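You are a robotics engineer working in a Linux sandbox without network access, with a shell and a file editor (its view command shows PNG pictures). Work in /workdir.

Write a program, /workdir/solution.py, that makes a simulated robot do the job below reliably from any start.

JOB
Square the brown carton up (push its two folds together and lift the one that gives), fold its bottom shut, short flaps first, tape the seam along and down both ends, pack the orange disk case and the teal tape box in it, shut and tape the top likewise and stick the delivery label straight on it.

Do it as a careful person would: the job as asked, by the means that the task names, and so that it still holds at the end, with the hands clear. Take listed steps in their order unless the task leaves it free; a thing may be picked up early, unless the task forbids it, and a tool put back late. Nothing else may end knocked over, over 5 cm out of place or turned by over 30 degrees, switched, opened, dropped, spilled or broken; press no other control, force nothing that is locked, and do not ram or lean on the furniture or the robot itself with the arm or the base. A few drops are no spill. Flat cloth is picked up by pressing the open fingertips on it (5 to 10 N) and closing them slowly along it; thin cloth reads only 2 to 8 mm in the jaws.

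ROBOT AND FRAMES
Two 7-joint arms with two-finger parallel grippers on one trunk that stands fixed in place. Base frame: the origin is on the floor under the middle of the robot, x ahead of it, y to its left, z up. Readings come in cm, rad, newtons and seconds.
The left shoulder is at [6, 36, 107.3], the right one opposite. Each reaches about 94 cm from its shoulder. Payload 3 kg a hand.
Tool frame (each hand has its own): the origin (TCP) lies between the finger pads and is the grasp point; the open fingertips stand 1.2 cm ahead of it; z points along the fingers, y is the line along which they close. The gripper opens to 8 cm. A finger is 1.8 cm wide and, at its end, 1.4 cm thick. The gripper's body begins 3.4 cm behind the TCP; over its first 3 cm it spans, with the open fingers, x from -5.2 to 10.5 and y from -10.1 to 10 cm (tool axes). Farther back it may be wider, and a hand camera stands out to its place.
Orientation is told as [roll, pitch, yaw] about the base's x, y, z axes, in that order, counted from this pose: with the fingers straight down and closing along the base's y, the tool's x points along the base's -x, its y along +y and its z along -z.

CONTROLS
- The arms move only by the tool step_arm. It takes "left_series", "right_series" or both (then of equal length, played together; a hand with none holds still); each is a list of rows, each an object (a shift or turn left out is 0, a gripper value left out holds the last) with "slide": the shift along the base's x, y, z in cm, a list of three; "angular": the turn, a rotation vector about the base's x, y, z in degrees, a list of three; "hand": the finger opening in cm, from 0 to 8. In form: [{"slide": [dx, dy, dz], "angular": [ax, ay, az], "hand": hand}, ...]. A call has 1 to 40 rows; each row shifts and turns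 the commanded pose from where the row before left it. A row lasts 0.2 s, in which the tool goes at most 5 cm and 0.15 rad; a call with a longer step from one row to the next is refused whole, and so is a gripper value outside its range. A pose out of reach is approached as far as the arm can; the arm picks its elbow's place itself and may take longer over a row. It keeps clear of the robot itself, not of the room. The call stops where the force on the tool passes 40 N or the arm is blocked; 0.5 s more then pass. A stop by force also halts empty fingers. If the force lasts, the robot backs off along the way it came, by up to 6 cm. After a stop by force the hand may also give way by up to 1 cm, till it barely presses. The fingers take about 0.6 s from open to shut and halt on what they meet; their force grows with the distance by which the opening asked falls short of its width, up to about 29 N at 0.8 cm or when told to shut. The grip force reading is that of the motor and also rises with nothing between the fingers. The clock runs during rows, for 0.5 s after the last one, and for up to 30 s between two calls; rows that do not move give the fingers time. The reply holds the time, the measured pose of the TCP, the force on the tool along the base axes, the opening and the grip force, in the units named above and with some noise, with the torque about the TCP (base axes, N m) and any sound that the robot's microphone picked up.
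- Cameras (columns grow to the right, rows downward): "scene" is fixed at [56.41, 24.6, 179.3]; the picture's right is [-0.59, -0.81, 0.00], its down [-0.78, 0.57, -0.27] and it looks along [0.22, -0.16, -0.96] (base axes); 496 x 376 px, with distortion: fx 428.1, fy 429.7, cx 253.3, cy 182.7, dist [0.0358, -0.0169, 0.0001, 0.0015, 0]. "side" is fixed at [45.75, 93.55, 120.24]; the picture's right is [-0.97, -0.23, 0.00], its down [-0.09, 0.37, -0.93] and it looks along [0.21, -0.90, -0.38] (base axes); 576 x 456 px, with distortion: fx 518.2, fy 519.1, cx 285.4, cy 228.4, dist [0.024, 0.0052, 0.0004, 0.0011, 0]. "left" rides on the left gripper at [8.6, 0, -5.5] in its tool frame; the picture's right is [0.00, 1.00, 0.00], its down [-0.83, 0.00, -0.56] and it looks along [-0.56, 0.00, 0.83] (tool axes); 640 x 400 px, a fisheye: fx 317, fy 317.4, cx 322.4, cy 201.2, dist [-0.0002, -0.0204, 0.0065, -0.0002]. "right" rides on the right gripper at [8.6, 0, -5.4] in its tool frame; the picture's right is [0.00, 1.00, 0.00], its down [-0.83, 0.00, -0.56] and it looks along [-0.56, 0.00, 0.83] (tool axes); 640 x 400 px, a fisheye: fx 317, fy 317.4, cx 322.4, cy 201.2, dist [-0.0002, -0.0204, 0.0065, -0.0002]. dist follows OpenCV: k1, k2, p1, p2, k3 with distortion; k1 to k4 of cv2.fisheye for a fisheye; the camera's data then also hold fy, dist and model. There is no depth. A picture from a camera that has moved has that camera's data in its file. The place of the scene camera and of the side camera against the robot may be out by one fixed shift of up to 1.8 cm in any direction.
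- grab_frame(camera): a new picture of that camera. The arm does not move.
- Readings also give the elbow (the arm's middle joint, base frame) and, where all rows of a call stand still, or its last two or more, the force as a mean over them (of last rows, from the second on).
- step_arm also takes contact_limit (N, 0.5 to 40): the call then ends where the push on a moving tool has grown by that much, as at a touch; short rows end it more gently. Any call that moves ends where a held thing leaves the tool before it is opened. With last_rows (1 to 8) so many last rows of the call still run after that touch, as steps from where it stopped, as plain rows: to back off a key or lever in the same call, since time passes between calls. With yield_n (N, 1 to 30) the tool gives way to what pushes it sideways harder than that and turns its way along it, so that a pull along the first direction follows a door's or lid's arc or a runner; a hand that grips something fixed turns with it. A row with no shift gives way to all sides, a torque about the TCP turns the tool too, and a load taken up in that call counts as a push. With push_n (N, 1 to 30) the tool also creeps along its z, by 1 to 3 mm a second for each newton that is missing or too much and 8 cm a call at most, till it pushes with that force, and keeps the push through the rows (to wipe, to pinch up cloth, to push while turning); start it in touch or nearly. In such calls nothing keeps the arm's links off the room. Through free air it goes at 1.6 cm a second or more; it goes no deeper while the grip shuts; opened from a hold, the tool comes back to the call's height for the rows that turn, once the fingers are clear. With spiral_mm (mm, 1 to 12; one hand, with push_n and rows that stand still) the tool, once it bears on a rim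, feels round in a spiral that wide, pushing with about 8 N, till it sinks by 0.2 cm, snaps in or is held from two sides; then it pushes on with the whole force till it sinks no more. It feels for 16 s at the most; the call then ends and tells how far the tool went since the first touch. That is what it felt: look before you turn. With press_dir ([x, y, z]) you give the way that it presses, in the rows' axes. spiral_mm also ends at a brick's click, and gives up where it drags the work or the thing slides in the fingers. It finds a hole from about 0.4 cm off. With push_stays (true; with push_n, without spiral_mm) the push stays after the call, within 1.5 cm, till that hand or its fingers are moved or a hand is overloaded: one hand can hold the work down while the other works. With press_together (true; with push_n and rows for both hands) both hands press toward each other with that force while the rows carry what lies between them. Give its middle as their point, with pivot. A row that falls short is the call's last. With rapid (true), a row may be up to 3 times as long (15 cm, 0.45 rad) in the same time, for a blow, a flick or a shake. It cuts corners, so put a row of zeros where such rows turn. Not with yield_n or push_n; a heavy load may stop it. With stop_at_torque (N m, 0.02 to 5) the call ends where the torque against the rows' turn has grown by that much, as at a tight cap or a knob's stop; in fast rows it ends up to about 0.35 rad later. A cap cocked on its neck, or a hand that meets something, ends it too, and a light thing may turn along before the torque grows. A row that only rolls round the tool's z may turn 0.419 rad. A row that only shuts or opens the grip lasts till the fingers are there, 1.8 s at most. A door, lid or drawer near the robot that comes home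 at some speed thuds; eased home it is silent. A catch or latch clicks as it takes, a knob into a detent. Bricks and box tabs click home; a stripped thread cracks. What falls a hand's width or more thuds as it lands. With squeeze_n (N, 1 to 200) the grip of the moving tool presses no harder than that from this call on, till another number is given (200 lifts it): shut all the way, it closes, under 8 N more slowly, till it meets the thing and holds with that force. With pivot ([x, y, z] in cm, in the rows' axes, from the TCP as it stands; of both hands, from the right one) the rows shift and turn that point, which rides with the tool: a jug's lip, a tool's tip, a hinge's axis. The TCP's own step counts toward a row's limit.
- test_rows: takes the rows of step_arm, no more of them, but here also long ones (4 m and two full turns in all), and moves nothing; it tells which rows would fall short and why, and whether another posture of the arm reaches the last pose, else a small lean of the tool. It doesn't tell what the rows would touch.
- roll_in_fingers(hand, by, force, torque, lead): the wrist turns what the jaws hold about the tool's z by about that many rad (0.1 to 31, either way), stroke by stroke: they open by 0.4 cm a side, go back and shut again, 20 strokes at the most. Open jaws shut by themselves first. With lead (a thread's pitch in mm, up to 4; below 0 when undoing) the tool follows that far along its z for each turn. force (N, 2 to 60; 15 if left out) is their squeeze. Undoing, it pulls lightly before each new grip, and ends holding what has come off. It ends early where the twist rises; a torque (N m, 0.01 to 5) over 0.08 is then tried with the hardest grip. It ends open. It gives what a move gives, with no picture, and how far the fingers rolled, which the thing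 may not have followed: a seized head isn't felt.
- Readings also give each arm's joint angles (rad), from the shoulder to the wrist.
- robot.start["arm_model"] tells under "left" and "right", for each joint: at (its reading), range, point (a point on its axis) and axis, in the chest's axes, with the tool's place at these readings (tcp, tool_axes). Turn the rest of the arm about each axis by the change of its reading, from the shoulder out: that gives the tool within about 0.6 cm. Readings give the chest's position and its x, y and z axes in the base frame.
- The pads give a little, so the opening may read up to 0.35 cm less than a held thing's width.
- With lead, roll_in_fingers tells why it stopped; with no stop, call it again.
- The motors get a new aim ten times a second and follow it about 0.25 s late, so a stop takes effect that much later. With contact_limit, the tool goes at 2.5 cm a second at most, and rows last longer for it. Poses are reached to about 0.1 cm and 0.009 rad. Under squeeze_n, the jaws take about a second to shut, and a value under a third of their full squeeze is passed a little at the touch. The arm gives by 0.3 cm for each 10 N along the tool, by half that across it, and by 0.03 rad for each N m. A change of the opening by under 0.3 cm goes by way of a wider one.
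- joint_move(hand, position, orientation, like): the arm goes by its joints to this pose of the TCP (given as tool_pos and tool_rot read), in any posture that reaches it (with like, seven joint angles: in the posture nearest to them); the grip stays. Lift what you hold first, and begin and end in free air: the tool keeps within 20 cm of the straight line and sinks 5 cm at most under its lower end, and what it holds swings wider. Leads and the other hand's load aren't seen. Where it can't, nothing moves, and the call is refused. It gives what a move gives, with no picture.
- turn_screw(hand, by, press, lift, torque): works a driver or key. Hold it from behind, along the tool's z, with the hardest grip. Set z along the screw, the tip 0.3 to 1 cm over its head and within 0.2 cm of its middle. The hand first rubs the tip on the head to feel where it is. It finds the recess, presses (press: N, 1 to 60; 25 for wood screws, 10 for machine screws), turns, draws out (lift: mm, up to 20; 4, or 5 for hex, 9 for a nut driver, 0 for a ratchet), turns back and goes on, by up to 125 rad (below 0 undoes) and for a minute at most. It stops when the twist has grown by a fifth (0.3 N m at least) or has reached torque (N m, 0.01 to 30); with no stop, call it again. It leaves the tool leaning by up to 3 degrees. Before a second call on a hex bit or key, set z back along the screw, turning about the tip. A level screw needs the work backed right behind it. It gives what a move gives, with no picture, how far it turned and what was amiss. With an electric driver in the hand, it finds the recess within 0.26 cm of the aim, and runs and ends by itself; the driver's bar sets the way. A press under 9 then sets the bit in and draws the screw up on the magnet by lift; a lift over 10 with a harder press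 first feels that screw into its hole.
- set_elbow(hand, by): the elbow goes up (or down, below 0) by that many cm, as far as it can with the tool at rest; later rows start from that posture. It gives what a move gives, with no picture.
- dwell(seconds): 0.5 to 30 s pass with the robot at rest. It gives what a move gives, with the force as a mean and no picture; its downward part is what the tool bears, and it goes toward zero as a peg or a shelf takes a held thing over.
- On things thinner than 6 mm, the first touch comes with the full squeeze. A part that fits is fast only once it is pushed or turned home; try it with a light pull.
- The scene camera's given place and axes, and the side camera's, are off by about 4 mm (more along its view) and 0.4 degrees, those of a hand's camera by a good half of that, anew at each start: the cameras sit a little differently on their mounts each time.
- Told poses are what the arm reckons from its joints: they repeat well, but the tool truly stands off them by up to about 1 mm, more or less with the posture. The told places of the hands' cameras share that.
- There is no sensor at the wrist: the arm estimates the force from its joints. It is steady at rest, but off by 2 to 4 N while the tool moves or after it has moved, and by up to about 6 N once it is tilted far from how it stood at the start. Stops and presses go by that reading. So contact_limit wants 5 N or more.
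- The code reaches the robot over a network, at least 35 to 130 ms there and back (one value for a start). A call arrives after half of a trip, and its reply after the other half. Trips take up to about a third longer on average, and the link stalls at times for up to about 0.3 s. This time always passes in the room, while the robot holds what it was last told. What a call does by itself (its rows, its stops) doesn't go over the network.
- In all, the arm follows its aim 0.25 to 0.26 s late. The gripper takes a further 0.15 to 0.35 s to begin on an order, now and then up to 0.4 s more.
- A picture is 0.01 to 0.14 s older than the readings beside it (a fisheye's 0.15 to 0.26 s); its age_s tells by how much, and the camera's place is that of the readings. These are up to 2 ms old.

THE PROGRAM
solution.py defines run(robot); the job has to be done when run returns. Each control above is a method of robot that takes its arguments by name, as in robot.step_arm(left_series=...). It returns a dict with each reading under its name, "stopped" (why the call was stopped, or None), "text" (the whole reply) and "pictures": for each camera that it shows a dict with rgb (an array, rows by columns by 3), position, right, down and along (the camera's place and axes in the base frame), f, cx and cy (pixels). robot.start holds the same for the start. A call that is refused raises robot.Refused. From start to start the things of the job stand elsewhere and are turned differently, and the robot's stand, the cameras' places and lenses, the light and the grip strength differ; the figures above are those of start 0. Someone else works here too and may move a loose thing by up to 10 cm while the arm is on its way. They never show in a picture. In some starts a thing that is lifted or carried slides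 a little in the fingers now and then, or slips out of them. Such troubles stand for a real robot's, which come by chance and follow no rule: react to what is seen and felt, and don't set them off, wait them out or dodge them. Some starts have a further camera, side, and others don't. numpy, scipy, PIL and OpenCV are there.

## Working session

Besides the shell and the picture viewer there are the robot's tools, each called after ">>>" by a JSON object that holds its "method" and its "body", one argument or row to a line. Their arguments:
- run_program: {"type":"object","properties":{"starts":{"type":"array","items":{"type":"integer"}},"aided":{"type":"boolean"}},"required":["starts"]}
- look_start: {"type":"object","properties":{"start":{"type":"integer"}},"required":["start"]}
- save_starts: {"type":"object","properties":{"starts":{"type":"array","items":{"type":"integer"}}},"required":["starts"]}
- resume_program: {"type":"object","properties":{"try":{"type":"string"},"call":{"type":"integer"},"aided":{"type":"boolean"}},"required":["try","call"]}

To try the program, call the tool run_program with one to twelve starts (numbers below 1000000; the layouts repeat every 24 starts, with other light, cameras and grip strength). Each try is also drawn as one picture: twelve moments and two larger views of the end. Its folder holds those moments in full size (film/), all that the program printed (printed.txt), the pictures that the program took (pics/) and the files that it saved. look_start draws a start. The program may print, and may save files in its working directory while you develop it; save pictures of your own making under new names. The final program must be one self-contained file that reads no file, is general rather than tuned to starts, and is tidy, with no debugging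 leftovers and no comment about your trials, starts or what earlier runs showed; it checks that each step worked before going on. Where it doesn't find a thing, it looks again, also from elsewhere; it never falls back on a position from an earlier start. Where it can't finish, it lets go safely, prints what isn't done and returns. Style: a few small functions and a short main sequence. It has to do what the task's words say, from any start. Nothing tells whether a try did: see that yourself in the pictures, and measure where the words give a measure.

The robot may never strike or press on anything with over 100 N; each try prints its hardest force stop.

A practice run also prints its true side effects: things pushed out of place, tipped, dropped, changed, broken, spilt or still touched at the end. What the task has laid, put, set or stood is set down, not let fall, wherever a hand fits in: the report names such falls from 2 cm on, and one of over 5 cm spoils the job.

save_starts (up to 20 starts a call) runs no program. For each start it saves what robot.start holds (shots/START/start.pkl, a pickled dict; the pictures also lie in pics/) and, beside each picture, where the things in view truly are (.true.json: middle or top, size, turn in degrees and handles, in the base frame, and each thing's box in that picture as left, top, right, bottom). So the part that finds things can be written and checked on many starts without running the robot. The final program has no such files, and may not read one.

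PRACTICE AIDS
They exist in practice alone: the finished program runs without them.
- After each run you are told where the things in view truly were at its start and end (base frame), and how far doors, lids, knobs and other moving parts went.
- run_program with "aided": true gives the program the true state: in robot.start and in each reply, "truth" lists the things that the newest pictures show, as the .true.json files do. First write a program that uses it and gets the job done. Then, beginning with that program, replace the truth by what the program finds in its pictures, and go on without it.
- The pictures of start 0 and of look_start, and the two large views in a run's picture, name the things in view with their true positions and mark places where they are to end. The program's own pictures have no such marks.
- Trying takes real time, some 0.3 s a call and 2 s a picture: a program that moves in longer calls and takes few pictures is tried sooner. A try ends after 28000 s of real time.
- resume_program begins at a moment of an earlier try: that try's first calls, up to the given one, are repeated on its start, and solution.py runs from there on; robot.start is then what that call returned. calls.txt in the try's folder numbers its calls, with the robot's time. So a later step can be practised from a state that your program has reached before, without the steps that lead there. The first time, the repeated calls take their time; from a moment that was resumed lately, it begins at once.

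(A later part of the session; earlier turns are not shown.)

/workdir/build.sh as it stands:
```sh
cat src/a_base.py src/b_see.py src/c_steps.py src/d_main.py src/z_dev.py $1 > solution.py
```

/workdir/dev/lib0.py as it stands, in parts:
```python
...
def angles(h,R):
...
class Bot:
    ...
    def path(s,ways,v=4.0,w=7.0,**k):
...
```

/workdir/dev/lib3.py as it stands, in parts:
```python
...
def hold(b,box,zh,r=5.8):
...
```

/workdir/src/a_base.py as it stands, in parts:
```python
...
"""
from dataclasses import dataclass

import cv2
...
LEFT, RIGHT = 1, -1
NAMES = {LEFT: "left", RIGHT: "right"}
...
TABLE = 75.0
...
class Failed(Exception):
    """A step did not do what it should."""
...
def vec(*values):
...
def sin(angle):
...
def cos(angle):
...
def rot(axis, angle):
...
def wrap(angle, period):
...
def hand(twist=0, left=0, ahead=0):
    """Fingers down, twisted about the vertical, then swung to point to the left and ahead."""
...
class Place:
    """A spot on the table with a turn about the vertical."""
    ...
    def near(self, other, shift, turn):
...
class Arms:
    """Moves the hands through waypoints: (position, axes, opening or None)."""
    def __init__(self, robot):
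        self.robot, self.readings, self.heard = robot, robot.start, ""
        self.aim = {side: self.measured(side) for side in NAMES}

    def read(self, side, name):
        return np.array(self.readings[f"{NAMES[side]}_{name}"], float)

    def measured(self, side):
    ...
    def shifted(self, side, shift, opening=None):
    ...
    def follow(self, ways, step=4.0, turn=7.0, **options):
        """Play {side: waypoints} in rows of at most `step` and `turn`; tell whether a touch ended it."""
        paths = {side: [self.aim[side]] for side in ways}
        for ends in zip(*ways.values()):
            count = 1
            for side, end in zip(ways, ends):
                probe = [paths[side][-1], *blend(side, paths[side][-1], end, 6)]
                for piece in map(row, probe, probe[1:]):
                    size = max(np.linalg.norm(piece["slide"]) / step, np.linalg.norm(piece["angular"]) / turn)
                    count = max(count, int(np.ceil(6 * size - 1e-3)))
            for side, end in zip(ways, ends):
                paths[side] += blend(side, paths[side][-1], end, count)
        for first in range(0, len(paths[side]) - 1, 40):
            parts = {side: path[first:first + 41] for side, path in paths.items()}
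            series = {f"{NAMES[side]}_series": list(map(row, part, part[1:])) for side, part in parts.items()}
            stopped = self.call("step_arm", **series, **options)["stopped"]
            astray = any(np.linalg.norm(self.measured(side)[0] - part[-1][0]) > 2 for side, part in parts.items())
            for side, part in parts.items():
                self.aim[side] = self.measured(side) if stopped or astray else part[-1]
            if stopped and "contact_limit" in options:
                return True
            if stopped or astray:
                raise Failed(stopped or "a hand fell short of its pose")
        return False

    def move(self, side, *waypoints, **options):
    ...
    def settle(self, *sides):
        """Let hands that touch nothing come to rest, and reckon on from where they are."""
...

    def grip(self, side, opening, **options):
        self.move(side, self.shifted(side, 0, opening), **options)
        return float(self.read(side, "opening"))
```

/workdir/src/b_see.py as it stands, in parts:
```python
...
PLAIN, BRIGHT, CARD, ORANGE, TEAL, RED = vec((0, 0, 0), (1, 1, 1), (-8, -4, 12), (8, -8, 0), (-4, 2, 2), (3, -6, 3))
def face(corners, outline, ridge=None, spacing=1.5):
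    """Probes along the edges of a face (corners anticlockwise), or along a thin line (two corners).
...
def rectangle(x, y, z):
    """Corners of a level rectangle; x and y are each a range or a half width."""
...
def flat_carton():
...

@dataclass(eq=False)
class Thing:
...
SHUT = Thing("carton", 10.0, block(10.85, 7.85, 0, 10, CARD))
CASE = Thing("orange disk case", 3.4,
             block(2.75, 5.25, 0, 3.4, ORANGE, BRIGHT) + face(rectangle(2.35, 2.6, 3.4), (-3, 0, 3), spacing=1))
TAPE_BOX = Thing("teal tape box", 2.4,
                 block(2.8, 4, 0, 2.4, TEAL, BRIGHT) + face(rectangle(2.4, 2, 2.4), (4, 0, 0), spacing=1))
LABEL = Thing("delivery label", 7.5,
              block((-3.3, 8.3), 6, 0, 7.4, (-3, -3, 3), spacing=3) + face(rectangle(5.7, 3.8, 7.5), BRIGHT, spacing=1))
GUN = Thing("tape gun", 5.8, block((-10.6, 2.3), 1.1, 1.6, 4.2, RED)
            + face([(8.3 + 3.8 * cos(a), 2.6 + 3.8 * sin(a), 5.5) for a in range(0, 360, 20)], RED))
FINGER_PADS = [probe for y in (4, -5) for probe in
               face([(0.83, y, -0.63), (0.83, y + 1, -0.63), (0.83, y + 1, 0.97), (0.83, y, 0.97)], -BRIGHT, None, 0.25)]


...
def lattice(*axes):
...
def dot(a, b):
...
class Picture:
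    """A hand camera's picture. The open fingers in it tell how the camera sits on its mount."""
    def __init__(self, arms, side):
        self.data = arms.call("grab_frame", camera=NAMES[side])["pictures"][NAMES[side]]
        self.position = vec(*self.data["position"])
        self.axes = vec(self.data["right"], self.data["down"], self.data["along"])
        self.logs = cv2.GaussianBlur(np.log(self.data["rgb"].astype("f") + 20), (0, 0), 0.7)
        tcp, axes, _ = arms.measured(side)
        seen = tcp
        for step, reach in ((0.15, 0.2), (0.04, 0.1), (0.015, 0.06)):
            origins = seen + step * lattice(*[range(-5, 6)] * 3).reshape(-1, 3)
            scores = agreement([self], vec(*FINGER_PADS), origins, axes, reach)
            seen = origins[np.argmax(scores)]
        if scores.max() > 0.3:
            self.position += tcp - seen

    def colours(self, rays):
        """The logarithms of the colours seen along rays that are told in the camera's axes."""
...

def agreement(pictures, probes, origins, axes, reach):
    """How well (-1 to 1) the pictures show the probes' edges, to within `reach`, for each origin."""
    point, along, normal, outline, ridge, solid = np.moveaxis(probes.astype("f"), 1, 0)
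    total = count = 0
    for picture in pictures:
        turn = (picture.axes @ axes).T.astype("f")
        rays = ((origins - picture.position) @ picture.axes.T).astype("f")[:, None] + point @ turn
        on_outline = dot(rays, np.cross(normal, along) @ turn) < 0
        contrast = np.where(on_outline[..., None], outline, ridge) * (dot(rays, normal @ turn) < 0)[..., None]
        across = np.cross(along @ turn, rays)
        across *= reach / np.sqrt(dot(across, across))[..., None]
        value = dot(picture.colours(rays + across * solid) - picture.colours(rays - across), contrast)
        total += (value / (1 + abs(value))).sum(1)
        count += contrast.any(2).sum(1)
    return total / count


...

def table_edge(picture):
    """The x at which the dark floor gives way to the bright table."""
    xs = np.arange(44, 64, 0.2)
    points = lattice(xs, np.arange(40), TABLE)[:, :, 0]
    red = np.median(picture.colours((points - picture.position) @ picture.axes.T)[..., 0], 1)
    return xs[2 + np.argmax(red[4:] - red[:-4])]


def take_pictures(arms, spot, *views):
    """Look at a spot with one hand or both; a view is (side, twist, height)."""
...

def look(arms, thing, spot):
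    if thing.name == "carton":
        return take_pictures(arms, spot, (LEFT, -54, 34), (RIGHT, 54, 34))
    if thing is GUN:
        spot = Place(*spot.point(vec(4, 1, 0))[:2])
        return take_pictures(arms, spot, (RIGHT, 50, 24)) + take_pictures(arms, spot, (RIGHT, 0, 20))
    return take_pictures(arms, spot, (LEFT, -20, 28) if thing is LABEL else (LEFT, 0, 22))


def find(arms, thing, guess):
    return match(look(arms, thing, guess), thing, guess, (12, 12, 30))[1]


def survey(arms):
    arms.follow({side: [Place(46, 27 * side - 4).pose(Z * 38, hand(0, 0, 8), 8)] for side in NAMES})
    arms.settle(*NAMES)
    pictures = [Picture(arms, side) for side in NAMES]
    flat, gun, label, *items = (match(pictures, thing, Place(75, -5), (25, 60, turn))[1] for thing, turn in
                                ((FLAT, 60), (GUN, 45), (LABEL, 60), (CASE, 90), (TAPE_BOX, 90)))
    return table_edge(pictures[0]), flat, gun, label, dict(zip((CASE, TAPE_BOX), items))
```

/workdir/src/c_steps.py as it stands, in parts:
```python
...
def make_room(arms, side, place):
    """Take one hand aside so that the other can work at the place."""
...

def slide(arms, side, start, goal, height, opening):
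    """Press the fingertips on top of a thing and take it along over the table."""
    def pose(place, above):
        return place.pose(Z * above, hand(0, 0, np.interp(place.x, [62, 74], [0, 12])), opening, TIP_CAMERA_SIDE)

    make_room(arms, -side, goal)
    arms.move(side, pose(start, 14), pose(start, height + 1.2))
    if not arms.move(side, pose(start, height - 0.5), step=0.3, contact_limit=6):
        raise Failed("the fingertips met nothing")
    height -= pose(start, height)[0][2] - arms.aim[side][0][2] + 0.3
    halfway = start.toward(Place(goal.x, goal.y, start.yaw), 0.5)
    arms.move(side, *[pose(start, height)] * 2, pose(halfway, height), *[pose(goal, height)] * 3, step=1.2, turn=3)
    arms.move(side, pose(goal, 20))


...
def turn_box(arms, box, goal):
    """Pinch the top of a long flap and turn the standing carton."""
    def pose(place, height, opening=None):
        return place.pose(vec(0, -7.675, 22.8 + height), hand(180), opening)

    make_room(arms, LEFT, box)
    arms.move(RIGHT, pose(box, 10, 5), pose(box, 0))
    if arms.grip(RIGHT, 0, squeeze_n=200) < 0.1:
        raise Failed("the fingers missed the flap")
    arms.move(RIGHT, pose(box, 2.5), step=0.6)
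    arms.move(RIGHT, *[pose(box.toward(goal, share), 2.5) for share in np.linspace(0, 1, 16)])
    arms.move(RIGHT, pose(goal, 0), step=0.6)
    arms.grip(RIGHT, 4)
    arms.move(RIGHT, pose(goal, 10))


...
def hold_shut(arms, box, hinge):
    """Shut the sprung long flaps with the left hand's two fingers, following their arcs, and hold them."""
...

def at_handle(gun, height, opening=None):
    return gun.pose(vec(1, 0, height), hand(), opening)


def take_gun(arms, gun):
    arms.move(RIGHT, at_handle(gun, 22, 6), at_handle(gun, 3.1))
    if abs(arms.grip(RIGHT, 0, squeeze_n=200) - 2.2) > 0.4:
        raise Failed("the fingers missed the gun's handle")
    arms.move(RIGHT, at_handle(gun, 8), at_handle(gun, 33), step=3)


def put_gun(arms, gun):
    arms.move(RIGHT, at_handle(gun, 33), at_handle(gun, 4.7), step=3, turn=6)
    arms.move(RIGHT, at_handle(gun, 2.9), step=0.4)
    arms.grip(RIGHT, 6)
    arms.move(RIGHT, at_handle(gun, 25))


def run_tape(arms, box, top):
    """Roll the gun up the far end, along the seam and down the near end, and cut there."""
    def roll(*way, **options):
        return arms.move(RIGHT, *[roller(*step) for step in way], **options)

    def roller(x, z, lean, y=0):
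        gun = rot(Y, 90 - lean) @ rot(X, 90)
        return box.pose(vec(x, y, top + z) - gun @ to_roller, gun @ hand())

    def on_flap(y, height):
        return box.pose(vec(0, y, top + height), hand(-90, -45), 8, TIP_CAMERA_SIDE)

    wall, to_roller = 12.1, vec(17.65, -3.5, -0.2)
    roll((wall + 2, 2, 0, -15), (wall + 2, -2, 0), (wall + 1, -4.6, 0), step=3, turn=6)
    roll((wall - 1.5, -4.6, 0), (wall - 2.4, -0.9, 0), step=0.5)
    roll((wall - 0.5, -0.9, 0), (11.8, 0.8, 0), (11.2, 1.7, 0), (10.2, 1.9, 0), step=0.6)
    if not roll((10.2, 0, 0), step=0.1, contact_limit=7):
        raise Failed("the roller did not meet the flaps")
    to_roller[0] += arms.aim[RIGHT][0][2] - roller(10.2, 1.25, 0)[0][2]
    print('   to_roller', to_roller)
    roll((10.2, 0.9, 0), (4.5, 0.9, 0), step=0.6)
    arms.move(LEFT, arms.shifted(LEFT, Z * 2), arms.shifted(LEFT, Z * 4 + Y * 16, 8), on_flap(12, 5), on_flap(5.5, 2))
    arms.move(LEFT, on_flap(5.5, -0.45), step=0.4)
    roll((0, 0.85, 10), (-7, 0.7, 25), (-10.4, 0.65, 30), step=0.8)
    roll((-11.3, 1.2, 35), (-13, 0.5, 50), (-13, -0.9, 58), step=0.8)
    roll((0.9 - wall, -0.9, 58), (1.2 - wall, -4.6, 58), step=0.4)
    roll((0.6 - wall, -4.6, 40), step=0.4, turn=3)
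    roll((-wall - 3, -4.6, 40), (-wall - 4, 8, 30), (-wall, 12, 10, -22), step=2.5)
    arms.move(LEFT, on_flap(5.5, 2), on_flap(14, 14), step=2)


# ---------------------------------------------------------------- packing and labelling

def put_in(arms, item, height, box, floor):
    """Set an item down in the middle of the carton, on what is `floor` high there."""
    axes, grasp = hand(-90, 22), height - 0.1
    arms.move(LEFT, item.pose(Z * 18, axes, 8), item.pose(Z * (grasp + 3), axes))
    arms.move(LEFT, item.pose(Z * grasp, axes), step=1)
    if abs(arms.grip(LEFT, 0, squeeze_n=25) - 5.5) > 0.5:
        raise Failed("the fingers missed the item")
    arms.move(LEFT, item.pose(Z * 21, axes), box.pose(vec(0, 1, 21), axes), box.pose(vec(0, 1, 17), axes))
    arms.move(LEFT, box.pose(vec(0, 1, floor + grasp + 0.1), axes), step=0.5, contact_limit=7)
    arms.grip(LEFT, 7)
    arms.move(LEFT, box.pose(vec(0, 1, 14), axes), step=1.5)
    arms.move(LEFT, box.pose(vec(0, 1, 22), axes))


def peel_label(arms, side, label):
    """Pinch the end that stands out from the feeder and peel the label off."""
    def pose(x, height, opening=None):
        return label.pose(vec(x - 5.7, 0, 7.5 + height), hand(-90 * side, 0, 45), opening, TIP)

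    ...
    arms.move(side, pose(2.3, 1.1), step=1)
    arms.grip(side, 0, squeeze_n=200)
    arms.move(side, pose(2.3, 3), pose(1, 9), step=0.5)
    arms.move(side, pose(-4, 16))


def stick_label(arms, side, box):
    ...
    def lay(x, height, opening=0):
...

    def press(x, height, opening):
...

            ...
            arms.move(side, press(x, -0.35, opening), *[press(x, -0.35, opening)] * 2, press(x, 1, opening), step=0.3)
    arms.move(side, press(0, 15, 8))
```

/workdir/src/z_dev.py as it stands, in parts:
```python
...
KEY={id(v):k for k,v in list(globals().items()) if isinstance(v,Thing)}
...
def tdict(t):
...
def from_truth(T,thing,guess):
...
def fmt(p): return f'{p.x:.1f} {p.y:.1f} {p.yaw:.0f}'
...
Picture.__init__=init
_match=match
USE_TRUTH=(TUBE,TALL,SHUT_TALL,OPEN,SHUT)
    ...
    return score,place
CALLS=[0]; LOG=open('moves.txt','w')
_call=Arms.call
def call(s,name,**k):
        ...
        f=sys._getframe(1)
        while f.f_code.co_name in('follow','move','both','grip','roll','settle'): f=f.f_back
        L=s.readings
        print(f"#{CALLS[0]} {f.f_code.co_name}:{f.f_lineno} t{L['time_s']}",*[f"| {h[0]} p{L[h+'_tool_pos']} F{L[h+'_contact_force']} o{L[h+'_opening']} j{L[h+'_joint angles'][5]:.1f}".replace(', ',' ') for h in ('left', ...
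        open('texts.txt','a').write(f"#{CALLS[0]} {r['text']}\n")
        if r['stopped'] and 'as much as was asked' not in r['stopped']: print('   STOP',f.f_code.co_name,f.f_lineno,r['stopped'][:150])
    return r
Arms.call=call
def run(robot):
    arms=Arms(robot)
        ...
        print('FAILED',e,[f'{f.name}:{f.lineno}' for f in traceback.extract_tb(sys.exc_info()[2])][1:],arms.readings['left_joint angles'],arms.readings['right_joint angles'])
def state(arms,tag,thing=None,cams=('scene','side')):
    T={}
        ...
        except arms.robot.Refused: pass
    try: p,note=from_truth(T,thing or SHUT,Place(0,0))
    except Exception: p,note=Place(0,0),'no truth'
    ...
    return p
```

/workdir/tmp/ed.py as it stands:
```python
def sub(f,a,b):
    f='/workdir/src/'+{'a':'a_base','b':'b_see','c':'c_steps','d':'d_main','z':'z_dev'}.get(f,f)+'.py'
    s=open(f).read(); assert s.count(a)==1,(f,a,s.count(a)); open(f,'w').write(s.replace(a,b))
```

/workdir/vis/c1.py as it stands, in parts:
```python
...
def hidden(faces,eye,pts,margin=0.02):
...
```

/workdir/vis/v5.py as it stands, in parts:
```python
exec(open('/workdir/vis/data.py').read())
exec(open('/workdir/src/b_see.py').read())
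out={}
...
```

View /workdir/tmp/o.png

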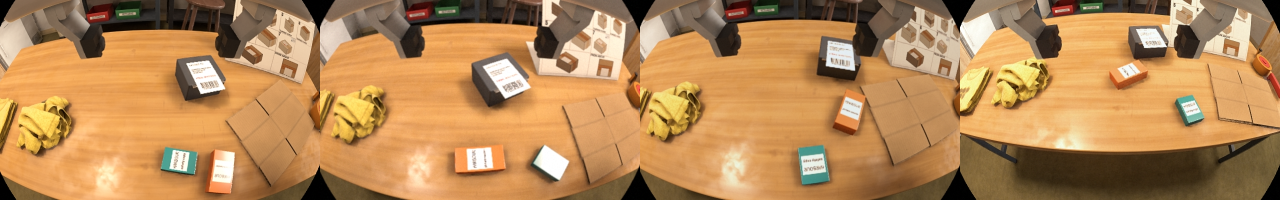

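```bash
cd /workdir; cp -r src tmp/src_old; cat > tmp/e1.py <<'E'
import sys,re; sys.path.insert(0,'/workdir/tmp')
from ed import sub
# ---- base
sub('a','''from dataclasses import dataclass
''','''from contextlib import suppress
from dataclasses import dataclass
''')
sub('a','''        self.aim = {side: self.measured(side) for side in NAMES}

''','''        self.aim = {side: self.measured(side) for side in NAMES}
        self.taken_at = {}

''')
sub('a','''            for side, part in parts.items():
                self.aim[side] = self.measured(side) if stopped or astray else part[-1]
''','''            self.aim.update({side: part[-1] for side, part in parts.items()})
            if stopped or astray:
                self.aim = {side: self.measured(side) for side in NAMES}
''')
sub('a','''    def grip(self, side, opening, **options):
        self.move(side, self.shifted(side, 0, opening), **options)
        return float(self.read(side, "opening"))
''','''    def grip(self, side, force):
        """Shut the fingers, and tell the width of what they hold."""
        self.taken_at[side] = self.aim[side]
        self.move(side, self.shifted(side, 0, 0), squeeze_n=force)
        return self.read(side, "opening")

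    def release(self, side, opening):
        self.taken_at.pop(side, None)
        self.move(side, self.shifted(side, 0, opening))

    def holds(self, side):
        return side in self.taken_at and self.read(side, "opening") > 0.15
''')
# ---- seeing
s=open('/workdir/src/b_see.py').read()
a=s.index('@dataclass(eq=False)'); b=s.index('CASE = Thing')
s=s[:a]+'''def carton_faces(top, short, long, skew):
    """The walls and upper flaps of a standing carton that is `top` high when shut, the flaps folded by these angles."""
    faces = [rectangle(10.6, 2.4, top)] if long == 90 else []
    for turn in (0, 90, 180, 270):
        away, half, hinge, angle = (10.8, 7.75, top - 0.6, short) if turn % 180 else (7.8, 10.6, top - 0.2, long)
        profile = [(away, 0), *[(away, hinge)] * (angle != 0), (away - 7.6 * sin(angle), hinge + 7.6 * cos(angle))]
        faces += [vec((-half, *a), (half, *a), (half, *b), (-half, *b)) @ rot(Z, turn) for a, b in zip(profile, profile[1:])]
    return vec(*faces) @ vec(X, Y + X * sin(skew), Z)


@dataclass(eq=False)
class Thing:
    """A thing is seen where its probes score at least `least`. One with `faces` may hide parts of itself."""
    name: str
    height: float
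    least: float
    probes: list
    faces: np.ndarray = None


def carton(top, short, long, skew=0, lying=False):
    faces = carton_faces(top, short, long, skew)
    if lying:
        faces = (faces - 12.4 * Z) @ vec(Y, Z, X) + 7.85 * Z
    return Thing("carton", top, 0.48, sum((face(corners, PLAIN) for corners in faces), []), faces)


def packed(item, floor):
    """The item as it lies inside the carton."""
    return Thing(item.name, item.height + floor, 0.15, [(point + floor * Z, *rest) for point, *rest in item.probes])


FLAT = Thing("carton", 1.1, 0.17, flat_carton())
TUBE, STOOD = carton(17.4, 0, 0, lying=True), carton(17.4, 0, 0)
BOTTOM_HALF, BOTTOM_AJAR, BOTTOM_SHUT = (carton(17.4, 97, long, 2.6) for long in (0, 42, 90))
OPEN, SPREAD = carton(10, 0, 0, -2.6), carton(10, -23, -49, -2.6)
TOP_HALF, TOP_AJAR, TOP_SHUT = (carton(10, 97, long, -2.6) for long in (-49, 40, 90))
'''+s[b:]
s=s.replace('Thing("orange disk case", 3.4,','Thing("orange disk case", 3.4, 0.27,').replace('Thing("teal tape box", 2.4,','Thing("teal tape box", 2.4, 0.27,')
s=s.replace('Thing("delivery label", 7.5,','Thing("delivery label", 7.5, 0.25,').replace('Thing("tape gun", 5.8, ','Thing("tape gun", 5.8, 0.3, ')
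s=s.replace('''FINGER_PADS = [probe for y in (4, -5) for probe in
               face([(0.83, y, -0.63), (0.83, y + 1, -0.63), (0.83, y + 1, 0.97), (0.83, y, 0.97)], -BRIGHT, None, 0.25)]
''','''STUCK_LABEL = Thing("label on the carton", 10, 0.15, face(rectangle(5.7, 3.8, 10), BRIGHT, spacing=1))
FINGER_PADS = Thing("finger pads", 0, 0.3, [
    probe for y in (4, -5) for probe in
    face([(0.83, y, -0.63), (0.83, y + 1, -0.63), (0.83, y + 1, 0.97), (0.83, y, 0.97)], -BRIGHT, spacing=0.25)])
''')
s=s.replace('agreement([self], vec(*FINGER_PADS), origins, axes, reach)','agreement([self], FINGER_PADS, origins, axes, reach)').replace('scores.max() > 0.3','scores.max() > FINGER_PADS.least')
a=s.index('def agreement'); b=s.index('def table_edge')
s=s[:a]+'''def hidden(points, faces, eye):
    """Which of the points lie behind one of the faces."""
    spans = np.broadcast_arrays(faces[:, 1] - faces[:, 0], faces[:, 3] - faces[:, 0], (eye - points)[:, None])
    u, v, depth = np.moveaxis(dot(np.linalg.inv(np.stack(spans, -1)), (eye - faces[:, 0])[:, None]), -1, 0)
    return ((abs(u - 0.5) < 0.5) & (abs(v - 0.5) < 0.5) & (depth < 0.992)).any(1)


def agreement(pictures, thing, origins, axes, reach):
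    """How well (up to 1) the pictures show the thing's edges, to within `reach`, for each origin."""
    total = count = 0
    for picture in pictures:
        probes = np.float32(thing.probes)[::2 if reach >= 1 else 1]
        if thing.faces is not None:
            probes = probes[~hidden(probes[:, 0], thing.faces, (picture.position - origins.mean(0)) @ axes)]
        point, along, normal, outline, ridge, solid = np.moveaxis(probes, 1, 0)
        turn = (picture.axes @ axes).T.astype("f")
        rays = ((origins - picture.position) @ picture.axes.T).astype("f")[:, None] + point @ turn
        across = np.cross(along @ turn, rays)
        across *= reach / np.sqrt(dot(across, across))[..., None]
        step = picture.colours(rays + across * solid) - picture.colours(rays - across)
        if thing.faces is not None:
            value, count = 6 * np.sqrt(dot(step, step)), count + len(probes)
        else:
            on_outline = dot(rays, np.cross(normal, along) @ turn) < 0
            contrast = np.where(on_outline[..., None], outline, ridge) * (dot(rays, normal @ turn) < 0)[..., None]
            value, count = dot(step, contrast), count + contrast.any(2).sum(1)
        total += (value / (1 + abs(value))).sum(1)
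    return total / count


def best_places(pictures, thing, middle, spans, steps, reach):
    """The best few (score, place) on a grid of x, y and yaw."""
    xs, ys, yaws = (value + step * np.arange(-round(span / step), round(span / step) + 1)
                    for value, span, step in zip(vars(middle).values(), spans, steps))
    origins = lattice(xs, ys, TABLE).reshape(-1, 3)
    scores = vec(*[agreement(pictures, thing, origins, rot(Z, yaw), reach) for yaw in yaws])
    scores = scores.reshape(len(yaws), len(xs), len(ys))
    peaks = sorted(np.argwhere(scores == maximum_filter(scores, 3)), key=lambda peak: -scores[tuple(peak)])
    return [(scores[k, i, j], Place(xs[i], ys[j], yaws[k])) for k, i, j in peaks[:5]]


def match(pictures, thing, guess, spans):
    """The (score, thing, place) that fits the pictures best within `spans` of x, y and yaw from the guess."""
    unit, found = vec(1, 1, 60 / max(np.hypot(*probe[0][:2]) for probe in thing.probes)), []
    for _, place in best_places(pictures, thing, guess, spans, 1.2 * unit, 1):
        for step, count, reach in ((0.4, 4, 0.5), (0.17, 2, 0.3), (0.06, 2, 0.25)):
            score, place = best_places(pictures, thing, place, count * step * unit, step * unit, reach)[0]
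        found.append((score, thing, place))
    return best(found)


def best(matches):
    return max(matches, key=lambda result: result[0])


'''+s[b:]
a=s.index('def look(')
s=s[:a]+'''def look(arms, thing, spot):
    if thing.name == "carton":
        return take_pictures(arms, spot, (LEFT, -54, 34), (RIGHT, 54, 34))
    if thing is GUN:
        spot = Place(*spot.point(vec(4, 1, 0))[:2])
        return take_pictures(arms, spot, (RIGHT, 50, 24)) + take_pictures(arms, spot, (RIGHT, 0, 20))
    return take_pictures(arms, spot, (LEFT, -20, 28) if thing is LABEL else (LEFT, 0, 22))


def overview(arms, aside=0):
    """Pictures of the whole table from both hands."""
    arms.follow({side: [Place(46, 27 * side - 4 + aside).pose(Z * 38, hand(0, 0, 8), 8)] for side in NAMES})
    arms.settle(*NAMES)
    return [Picture(arms, side) for side in NAMES]


def search(pictures, thing):
    return match(pictures, thing, Place(75, -2), (25, 64, 60 if thing in (FLAT, GUN, LABEL) else 90))


def find(arms, *guesses):
    """Tell which of the (thing, place) guesses is true, and just where. If none is, search the table anew."""
    for aside in (0, -12, 12, 0, 0):
        pictures = look(arms, *guesses[0])
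        score, thing, place = best(match(pictures, *guess, (12, 12, 45)) for guess in guesses)
        if score < thing.least:
            pictures = overview(arms, aside)
            guesses = [best(search(pictures, thing) for thing, _ in guesses)[1:], *guesses[1:]]
        elif not place.near(guesses[0][1], 6, 360):
            guesses = [(thing, place)]
        else:
            return thing, place
    raise Failed(f"the {thing.name} is not to be seen")
'''
open('/workdir/src/b_see.py','w').write(s)
# ---- steps
sub('c','''def slide(arms''','''def put_back(arms, side):
    """Set down what a hand holds where it was taken."""
    def pose(height):
        return point + Z * height, axes, None

    point, axes, _ = arms.taken_at[side]
    arms.move(side, pose(TABLE + 31 - point[2]), pose(2.5), step=3, turn=6)
    arms.move(side, pose(-0.2), step=0.4, contact_limit=8)
    arms.release(side, min(arms.read(side, "opening") + 3.5, 8))
    arms.move(side, pose(12))


def back_off(arms):
    """After a mishap: lift both hands, and put back what they hold."""
    for side in (RIGHT, LEFT):
        with suppress(Failed):
            arms.move(side, arms.shifted(side, Z * np.clip(TABLE + 32 - arms.aim[side][0][2], 3, 14)), step=1.5)
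    for side in filter(arms.holds, NAMES):
        with suppress(Failed):
            put_back(arms, side)
    arms.taken_at.clear()


def slide(arms''')
sub('c','''    if arms.grip(RIGHT, 0, squeeze_n=200) < 0.1:''','''    if arms.grip(RIGHT, 200) < 0.15:''')
sub('c','''    arms.grip(RIGHT, 4)
''','''    arms.release(RIGHT, 4)
''')
s=open('/workdir/src/c_steps.py').read()
a=s.index('def at_handle'); b=s.index('def run_tape')
s=s[:a]+'''def take_gun(arms, gun):
    def pose(height, opening=None):
        return gun.pose(vec(1, 0, height), hand(), opening)

    arms.move(RIGHT, pose(20, 6), pose(8))
    if arms.move(RIGHT, pose(3.1), step=0.5, contact_limit=10) or abs(arms.grip(RIGHT, 200) - 2.2) > 0.4:
        arms.release(RIGHT, 6)
        raise Failed("the fingers missed the gun's handle")
    arms.move(RIGHT, pose(8), pose(33), step=3)


'''+s[b:]
open('/workdir/src/c_steps.py','w').write(s)
sub('c','''    roll((wall - 1.5, -4.6, 0), (wall - 2.4, -0.9, 0), step=0.5)
''','''    arms.heard = ""
    roll((wall - 1.5, -4.6, 0), (wall - 2.4, -0.9, 0), step=0.5)
    took = "rip" in arms.heard
''')
sub('c',"    print('   to_roller', to_roller)\n","")
sub('c','''    roll((0.6 - wall, -4.6, 40), step=0.4, turn=3)
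''','''    whole = "snap" not in arms.heard
    roll((0.6 - wall, -4.6, 40), step=0.4, turn=3)
    cut = "snap" in arms.heard
''')
sub('c','''on_flap(14, 14), step=2)
''','''on_flap(14, 14), step=2)
    if not (took and whole and cut):
        raise Failed("by its sound, the tape did not run from end to end")


def tape_seam(arms, box, top, gun):
    take_gun(arms, gun)
    hold_shut(arms, box, top - 0.2)
    run_tape(arms, box, top)
    put_back(arms, RIGHT)
''')
sub('c','''    arms.move(LEFT, item.pose(Z * grasp, axes), step=1)
    if abs(arms.grip(LEFT, 0, squeeze_n=25) - 5.5) > 0.5:
        raise''','''    if arms.move(LEFT, item.pose(Z * grasp, axes), step=0.5, contact_limit=8) or abs(arms.grip(LEFT, 25) - 5.5) > 0.5:
        arms.release(LEFT, 8)
        raise''')
sub('c','''    arms.grip(LEFT, 7)
''','''    arms.release(LEFT, 7)
''')
sub('c',"box.pose(vec(0, 1, 22), axes))","box.pose(vec(0, 1, 21), axes), box.pose(vec(-4, 10, 25), axes))")
sub('c',"    arms.grip(side, 0, squeeze_n=200)\n","    arms.grip(side, 200)\n")
sub('c','''    arms.move(side, press(0, 15, 8))
''','''    arms.release(side, 8)
    arms.move(side, press(0, 15, 8))
''')
E
python3 tmp/e1.py; cat > src/d_main.py <<'E'


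# ---------------------------------------------------------------- checking and trying again

TRIES = 3


@dataclass
class Scene:
    """The table's front edge, the spot for the work, the carton's state and place, and the other things' places."""
    edge: float
    work: Place
    state: Thing
    box: Place
    places: dict


def attempt(arms, action, *arguments):
    """Tell whether the action went through; if it did not, back off."""
    try:
        action(arms, *arguments)
        return True
    except Failed as failure:
        print(f"{action.__name__}: {failure}")
        back_off(arms)
        return False


def locate(arms, scene, thing):
    _, scene.places[thing] = find(arms, (thing, scene.places[thing]))
    return scene.places[thing]


def reached(arms, scene, state, goal=None):
    """Look at the carton; tell whether it is now in that state, and at the goal if there is one."""
    scene.state, scene.box = find(arms, (state, goal or scene.box), (scene.state, scene.box))
    return scene.state is state and (goal is None or scene.box.near(goal, 3, 8))


def change(arms, scene, state, goal, action, *arguments):
    """Act on the carton until it is seen in that state, and at the goal if there is one."""
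    for _ in range(TRIES):
        attempt(arms, action, scene.box, *arguments)
        if reached(arms, scene, state, goal):
            return
        if scene.state is state:
            return bring_to(arms, scene, goal)
    raise Failed(f"{action.__name__} did not work")


def bring_to(arms, scene, goal):
    """Move the carton, as it is, to the goal."""
    for _ in range(TRIES + 1):
        if scene.box.near(goal, 3, 8):
            return
        if scene.state is BOTTOM_HALF:
            attempt(arms, turn_box, scene.box, goal)
        else:
            half, roll, height = (10.85, 90, 11.2) if scene.state is TUBE else (7.85, 180, 6)
            attempt(arms, carry, scene.box, goal, half, (roll, roll), (height, height))
        reached(arms, scene, scene.state, goal)
    raise Failed("the carton would not go to its place")


def slide_to(arms, thing, guess, goal):
    """Slide an item, or the flat carton with a turn, until it lies at the goal; tell just where."""
    side, opening, leeway = (RIGHT, 8, 1.5) if thing is FLAT else (LEFT, 2, 2.5)
    for _ in range(TRIES + 5):
        _, place = find(arms, (thing, guess))
        start = place if thing is FLAT else Place(place.x, place.y)
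        if start.near(goal, leeway, 6):
            return place
        moved = attempt(arms, slide, side, start, goal, thing.height, opening)
        guess = Place(goal.x, goal.y, place.yaw - start.yaw / 2) if moved else place
    raise Failed(f"the {thing.name} would not slide to its place")


# ---------------------------------------------------------------- the job

def survey(arms):
    pictures = overview(arms)
    edge = table_edge(pictures[0])
    places = {thing: search(pictures, thing)[2] for thing in (FLAT, GUN, LABEL, CASE, TAPE_BOX)}
    _, gun = find(arms, (GUN, places[GUN]))
    x = max(edge + 11.5, 65)
    return Scene(edge, Place(x, max(gun.y + 30, 1.4 * (x - 70))), FLAT, places.pop(FLAT), {**places, GUN: gun})


def square(arms, scene):
    """Slide the items aside and the flat carton straight, then square it up."""
    places, work = scene.places, scene.work
    goal = Place(work.x, max(places[GUN].y + 35, work.y - 7.3))
    for item, shift in zip(sorted((CASE, TAPE_BOX), key=lambda item: places[item].x / 2 - places[item].y), (13, 0)):
        places[item] = slide_to(arms, item, places[item], Place(scene.edge + 7, max(goal.y + 35, work.y + 26) + shift))
    for _ in range(TRIES):
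        scene.box = slide_to(arms, FLAT, scene.box, goal)
        attempt(arms, square_up, scene.box)
        scene.state, scene.box = find(arms, (TUBE, Place(goal.x, goal.y + 7.3)), (FLAT, goal))
        if scene.state is TUBE:
            return
    raise Failed("the carton fell flat again")


def fold_bottom(arms, scene):
    work = scene.work
    change(arms, scene, STOOD, Place(work.x, work.y, -90), carry, Place(work.x + 3.3, work.y), 10.85, (90, 180), (11.2, 12.4))
    change(arms, scene, BOTTOM_HALF, None, fold_short_flaps, 16.85, False)
    bring_to(arms, scene, work)
    change(arms, scene, BOTTOM_AJAR, None, fold_long_flaps, 17.2, False)


def tape(arms, scene):
    shut = BOTTOM_SHUT if scene.state is BOTTOM_AJAR else TOP_SHUT
    for _ in range(TRIES):
        bring_to(arms, scene, scene.work)
        make_room(arms, LEFT, scene.box)
        taped = attempt(arms, tape_seam, scene.box, shut.height, locate(arms, scene, GUN))
        if reached(arms, scene, shut) and taped:
            return
    raise Failed("the seam is not taped from end to end")


def pack_item(arms, scene, item, floor):
    inside = packed(item, floor)
    for _ in range(TRIES):
        make_room(arms, RIGHT, scene.box)
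        attempt(arms, put_in, locate(arms, scene, item), item.height, scene.box, floor)
        reached(arms, scene, SPREAD)
        if match(look(arms, SPREAD, scene.box), inside, scene.box, (4, 3, 45))[0] > inside.least:
            return
    raise Failed(f"the {item.name} is not in the carton")


def pack(arms, scene):
    change(arms, scene, OPEN, scene.work, carry, scene.work, 7.85, (0, 180), (11.6, 5.95))
    change(arms, scene, SPREAD, None, spread_flaps)
    pack_item(arms, scene, CASE, 0.35)
    pack_item(arms, scene, TAPE_BOX, 0.35 + CASE.height)


def fold_top(arms, scene):
    change(arms, scene, TOP_HALF, None, fold_short_flaps, 9.45, True)
    change(arms, scene, TOP_AJAR, None, fold_long_flaps, 9.8, True)


def label(arms, scene):
    for _ in range(TRIES):
        wrist = locate(arms, scene, LABEL).point(-18 * X)
        side, clearance = (LEFT, 12) if wrist[1] > 0 else (RIGHT, 19)
        if scene.box.y > wrist[1] - clearance:
            reached(arms, scene, TOP_SHUT)
            bring_to(arms, scene, Place(scene.work.x, min(wrist[1] - clearance, scene.box.y - 2) - 1.5))
            locate(arms, scene, LABEL)
        make_room(arms, -side, scene.box)
        if attempt(arms, peel_label, side, scene.places[LABEL]):
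            attempt(arms, stick_label, side, scene.box)
        reached(arms, scene, TOP_SHUT)
        score, _, place = match(look(arms, TOP_SHUT, scene.box), STUCK_LABEL, scene.box, (6, 6, 45))
        if score > STUCK_LABEL.least:
            if abs(place.yaw - scene.box.yaw) > 8:
                raise Failed("the label sits askew")
            return
    raise Failed("the label is not on the carton")


STEPS = {"square the carton up": square, "fold the bottom shut": fold_bottom, "tape the bottom": tape,
         "pack the case and the tape box": pack, "fold the top shut": fold_top, "tape the top": tape,
         "stick the label on": label}


def run(robot):
    arms, to_do = Arms(robot), list(STEPS)
    try:
        scene = survey(arms)
        for words, step in STEPS.items():
            step(arms, scene)
            to_do.remove(words)
    except (Failed, robot.Refused) as failure:
        print(f"Stopped: {failure}. Not done: {', '.join(to_do)}.")
        back_off(arms)
E
python3 - <<'E'
s=open('/workdir/src/z_dev.py').read()
a=s.index('_match=match'); b=s.index('CALLS=[0]')
s=s[:a]+'''_match=match; LAST=[None,None]
def match(pics,thing,guess,spans):
    score,_,place=_match(pics,thing,guess,spans); T={}; arms=pics[0].arms; true=None; note=''
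    new=LAST[0] is not pics
    if new:
        for p in pics: T.update(p.T)
        if T and thing.name=='carton' and spans[0]<20: T.update(tdict(arms.call('grab_frame',camera='scene').get('truth')))
        LAST[:]=pics,T; COUNT[0]+=1
    T=LAST[1]; key=KEY.get(id(thing),'IN')
    if T:
        try: true,note=from_truth(T,LABEL if thing is STUCK_LABEL else thing,place)
        except Exception: note='no truth'
    if thing is STUCK_LABEL and true: true.yaw=wrap(true.yaw,180)
    err=f"e {place.x-true.x:.1f} {place.y-true.y:.1f} {place.yaw-true.yaw:.0f}" if true else ''
    if new:
        print(f"{COUNT[0]} #{CALLS[0]} {key} {fmt(place)} s{score:.2f} {err} {note}",file=LOOKS,flush=True)
        pickle.dump(([{**p.data,'position':p.position,'told':p.data['position'],'cam':p.cam,'tool':p.tool,'rgb':cv2.imencode('.png',p.data['rgb'])[1]} for p in pics],
            dict(T=T,guess=vars(guess),true=true and vars(true),found=vars(place),score=score,note=note,key=key)),open(f"look{COUNT[0]:02d}_{key}.pkl",'wb'))
    else: print(f"      {key} {fmt(place)} s{score:.2f} {err if spans[0]>20 else ''}",file=LOOKS,flush=True)
    return score,thing,place
LOOKS=open('looks.txt','w')
'''+s[b:]
a=s.index('def run(robot)'); b=s.index('def state(')
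s=s[:a]+'''_back=back_off
def back_off(arms):
    e=sys.exc_info()
    if e[2]: print('   at',f'#{CALLS[0]}',[f'{f.name}:{f.lineno}' for f in traceback.extract_tb(e[2])][1:-1])
    _back(arms)
'''+s[b:]
s=s.replace("'grip','roll','settle')","'grip','release','roll','settle')").replace("if r['stopped'] and 'as much as was asked' not in r['stopped']: print('   STOP',f.f_code.co_name,f.f_lineno,r['stopped'][:150])","if 'out of reach' in r['text']: print('   REACH',f.f_code.co_name,f.f_lineno,[l[:170] for l in r['text'].split(chr(10)) if 'out of reach' in l])")
s=s.replace("thing or SHUT","thing or TOP_SHUT").replace("o{L[h+'_opening']} j{L[h+'_joint angles'][5]:.1f}","o{L[h+'_opening']} g{L[h+'_grip_force']:.0f}")
open('/workdir/src/z_dev.py','w').write(s)
E
sh build.sh; cat > vis/t1.py <<'E'
import sys,os,time,glob; sys.path+=['/workdir/dev','/workdir/tmp']
import looks
exec(open('/workdir/src/a_base.py').read()+open('/workdir/src/b_see.py').read())
def load(f):
    ps,ex=looks.load(f); out=[]
    for d in ps:
        p=Picture.__new__(Picture); p.data=d; p.position=d['position']; p.axes=vec(d['right'],d['down'],d['along']); p.logs=cv2.GaussianBlur(np.log(d['rgb'].astype('f')+20),(0,0),0.7); out.append(p)
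    return out,ex
if __name__=='__main__':
  for f,k in (('035_start14/look01',TUBE),('035_start14/look04',BOTTOM_HALF),('035_start14/look06',GUN),('035_start14/look07',BOTTOM_SHUT),('038_start14/look03',SPREAD),('038_start14/look04',CASE)):
    pics,ex=load(glob.glob(f'/workdir/runs/{f}*')[0]); T=Place(**ex['true']); g=Place(T.x+2.3,T.y-3.1,T.yaw+7); t=time.time()
    s,_,p=match(pics,k,g,(12,12,45)); print(f,f'{s:.2f} {p.x-T.x:5.2f} {p.y-T.y:5.2f} {p.yaw-T.yaw:4.1f}',round(time.time()-t,1))
E
python3 vis/t1.py; cd tmp && python3 -c "exec(open('../solution.py').read())"; python3 -m pyflakes ../solution.py 2>/dev/null | head
```

```text
035_start14/look01 0.57  0.19  0.27  0.1 0.9
035_start14/look04 0.60  0.13 -0.18 -0.1 1.1
035_start14/look06 0.69  0.13 -0.41  0.1 0.5
035_start14/look07 0.58 -0.04 -0.01 -0.3 1.3
038_start14/look03 0.65  0.12 -0.07 -0.4 1.4
038_start14/look04 0.54  0.18 -0.07  0.6 0.2
```

```bash
cd /workdir && ls && wc -l src/*.py && cat src/a_base.py
```

```text
build.sh
dev
ex
pics
runs
shots
solution.py
src
start0
tmp
vis
  174 src/a_base.py
  240 src/b_see.py
  272 src/c_steps.py
  180 src/d_main.py
   97 src/z_dev.py
  963 total
"""Make up, tape, pack and label a carton with two arms.

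Lengths are in cm and angles in degrees. A side is +1 (left) or -1 (right).
"""
from contextlib import suppress
from dataclasses import dataclass

import cv2
import numpy as np
from scipy.ndimage import maximum_filter
from scipy.spatial.transform import Rotation

LEFT, RIGHT = 1, -1
NAMES = {LEFT: "left", RIGHT: "right"}
X, Y, Z = np.eye(3)
TABLE = 75.0
DOWN = np.diag([-1.0, 1.0, -1.0])

# Points of the shut fingertips in the tool frame: the middle and the two edges.
TIP, TIP_CAMERA_SIDE, TIP_FAR_SIDE = np.array([[0, 0, 1.2], [0.9, 0, 1.2], [-0.9, 0, 1.2]])


class Failed(Exception):
    """A step did not do what it should."""


# ---------------------------------------------------------------- geometry

def vec(*values):
    return np.array(values, float)


def sin(angle):
    return np.sin(np.radians(angle))


def cos(angle):
    return np.cos(np.radians(angle))


def rot(axis, angle):
    return Rotation.from_rotvec(axis * np.radians(angle)).as_matrix()


def wrap(angle, period):
    return (angle + period / 2) % period - period / 2


def hand(twist=0, left=0, ahead=0):
    """Fingers down, twisted about the vertical, then swung to point to the left and ahead."""
    return rot(Y, -ahead) @ rot(X, left) @ rot(Z, twist) @ DOWN


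@dataclass
class Place:
    """A spot on the table with a turn about the vertical."""
    x: float
    y: float
    yaw: float = 0.0

    def point(self, offset):
        return vec(self.x, self.y, TABLE) + rot(Z, self.yaw) @ offset

    def pose(self, offset, axes, opening=None, tip=np.zeros(3)):
        """The waypoint that puts the tool's point `tip` at `offset`, all told in this place's frame."""
        return self.point(offset - axes @ tip), rot(Z, self.yaw) @ axes, opening

    def near(self, other, shift, turn):
        return np.hypot(self.x - other.x, self.y - other.y) < shift and abs(self.yaw - other.yaw) < turn

    def toward(self, other, share):
        return Place(*((1 - share) * a + share * b for a, b in zip(vars(self).values(), vars(other).values())))


def swing_twist(side, axes):
    """An orientation as three angles (rad) that can be blended without winding the wrist past its stop."""
    normal = np.cross(-Z, axes[:, 2])
    swing = normal * np.arctan2(np.linalg.norm(normal), -axes[2, 2]) / max(np.linalg.norm(normal), 1e-12)
    rest = Rotation.from_rotvec(-swing).as_matrix() @ axes @ DOWN
    middle = np.radians(-40 * side)
    return vec(*swing[:2], wrap(np.arctan2(rest[1, 0], rest[0, 0]) - middle, 2 * np.pi) + middle)


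def blend(side, start, end, count):
    """`count` even steps from one waypoint to the next."""
    a, b = swing_twist(side, start[1]), swing_twist(side, end[1])
    for share in np.arange(1, count + 1) / count:
        angles = a + (b - a) * share
        turn = Rotation.from_rotvec(angles * [1, 1, 0]) * Rotation.from_rotvec(angles * Z)
        yield start[0] + (end[0] - start[0]) * share, turn.as_matrix() @ DOWN, end[2]


def row(start, end):
    turn = Rotation.from_matrix(end[1] @ start[1].T).as_rotvec(degrees=True)
    grip = {} if end[2] is None else {"hand": float(end[2])}
    return {"slide": (end[0] - start[0]).tolist(), "angular": turn.tolist(), **grip}


# ---------------------------------------------------------------- motion

class Arms:
    """Moves the hands through waypoints: (position, axes, opening or None)."""

    def __init__(self, robot):
        self.robot, self.readings, self.heard = robot, robot.start, ""
        self.aim = {side: self.measured(side) for side in NAMES}
        self.taken_at = {}

    def read(self, side, name):
        return np.array(self.readings[f"{NAMES[side]}_{name}"], float)

    def measured(self, side):
        axes = Rotation.from_euler("xyz", self.read(side, "tool_rot")).as_matrix() @ DOWN
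        return self.read(side, "tool_pos"), axes, None

    def call(self, name, **arguments):
        reply = getattr(self.robot, name)(**arguments)
        self.readings = {**self.readings, **reply}
        self.heard += f" {reply.get('heard') or ''}"
        return reply

    def shifted(self, side, shift, opening=None):
        return self.aim[side][0] + shift, self.aim[side][1], opening

    def follow(self, ways, step=4.0, turn=7.0, **options):
        """Play {side: waypoints} in rows of at most `step` and `turn`; tell whether a touch ended it."""
        paths = {side: [self.aim[side]] for side in ways}
        for ends in zip(*ways.values()):
            count = 1
            for side, end in zip(ways, ends):
                probe = [paths[side][-1], *blend(side, paths[side][-1], end, 6)]
                for piece in map(row, probe, probe[1:]):
                    size = max(np.linalg.norm(piece["slide"]) / step, np.linalg.norm(piece["angular"]) / turn)
                    count = max(count, int(np.ceil(6 * size - 1e-3)))
            for side, end in zip(ways, ends):
                paths[side] += blend(side, paths[side][-1], end, count)
        for first in range(0, len(paths[side]) - 1, 40):
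            parts = {side: path[first:first + 41] for side, path in paths.items()}
            series = {f"{NAMES[side]}_series": list(map(row, part, part[1:])) for side, part in parts.items()}
            stopped = self.call("step_arm", **series, **options)["stopped"]
            astray = any(np.linalg.norm(self.measured(side)[0] - part[-1][0]) > 2 for side, part in parts.items())
            self.aim.update({side: part[-1] for side, part in parts.items()})
            if stopped or astray:
                self.aim = {side: self.measured(side) for side in NAMES}
            if stopped and "contact_limit" in options:
                return True
            if stopped or astray:
                raise Failed(stopped or "a hand fell short of its pose")
        return False

    def move(self, side, *waypoints, **options):
        return self.follow({side: waypoints}, **options)

    def both(self, pose, *steps, **options):
        """Move both hands through pose(side, *step)."""
        return self.follow({side: [pose(side, *step) for step in steps] for side in NAMES}, **options)

    def settle(self, *sides):
        """Let hands that touch nothing come to rest, and reckon on from where they are."""
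        self.call("dwell", seconds=0.5)
        self.aim.update({side: self.measured(side) for side in sides})

    def grip(self, side, force):
        """Shut the fingers, and tell the width of what they hold."""
        self.taken_at[side] = self.aim[side]
        self.move(side, self.shifted(side, 0, 0), squeeze_n=force)
        return self.read(side, "opening")

    def release(self, side, opening):
        self.taken_at.pop(side, None)
        self.move(side, self.shifted(side, 0, opening))

    def holds(self, side):
        return side in self.taken_at and self.read(side, "opening") > 0.15
```

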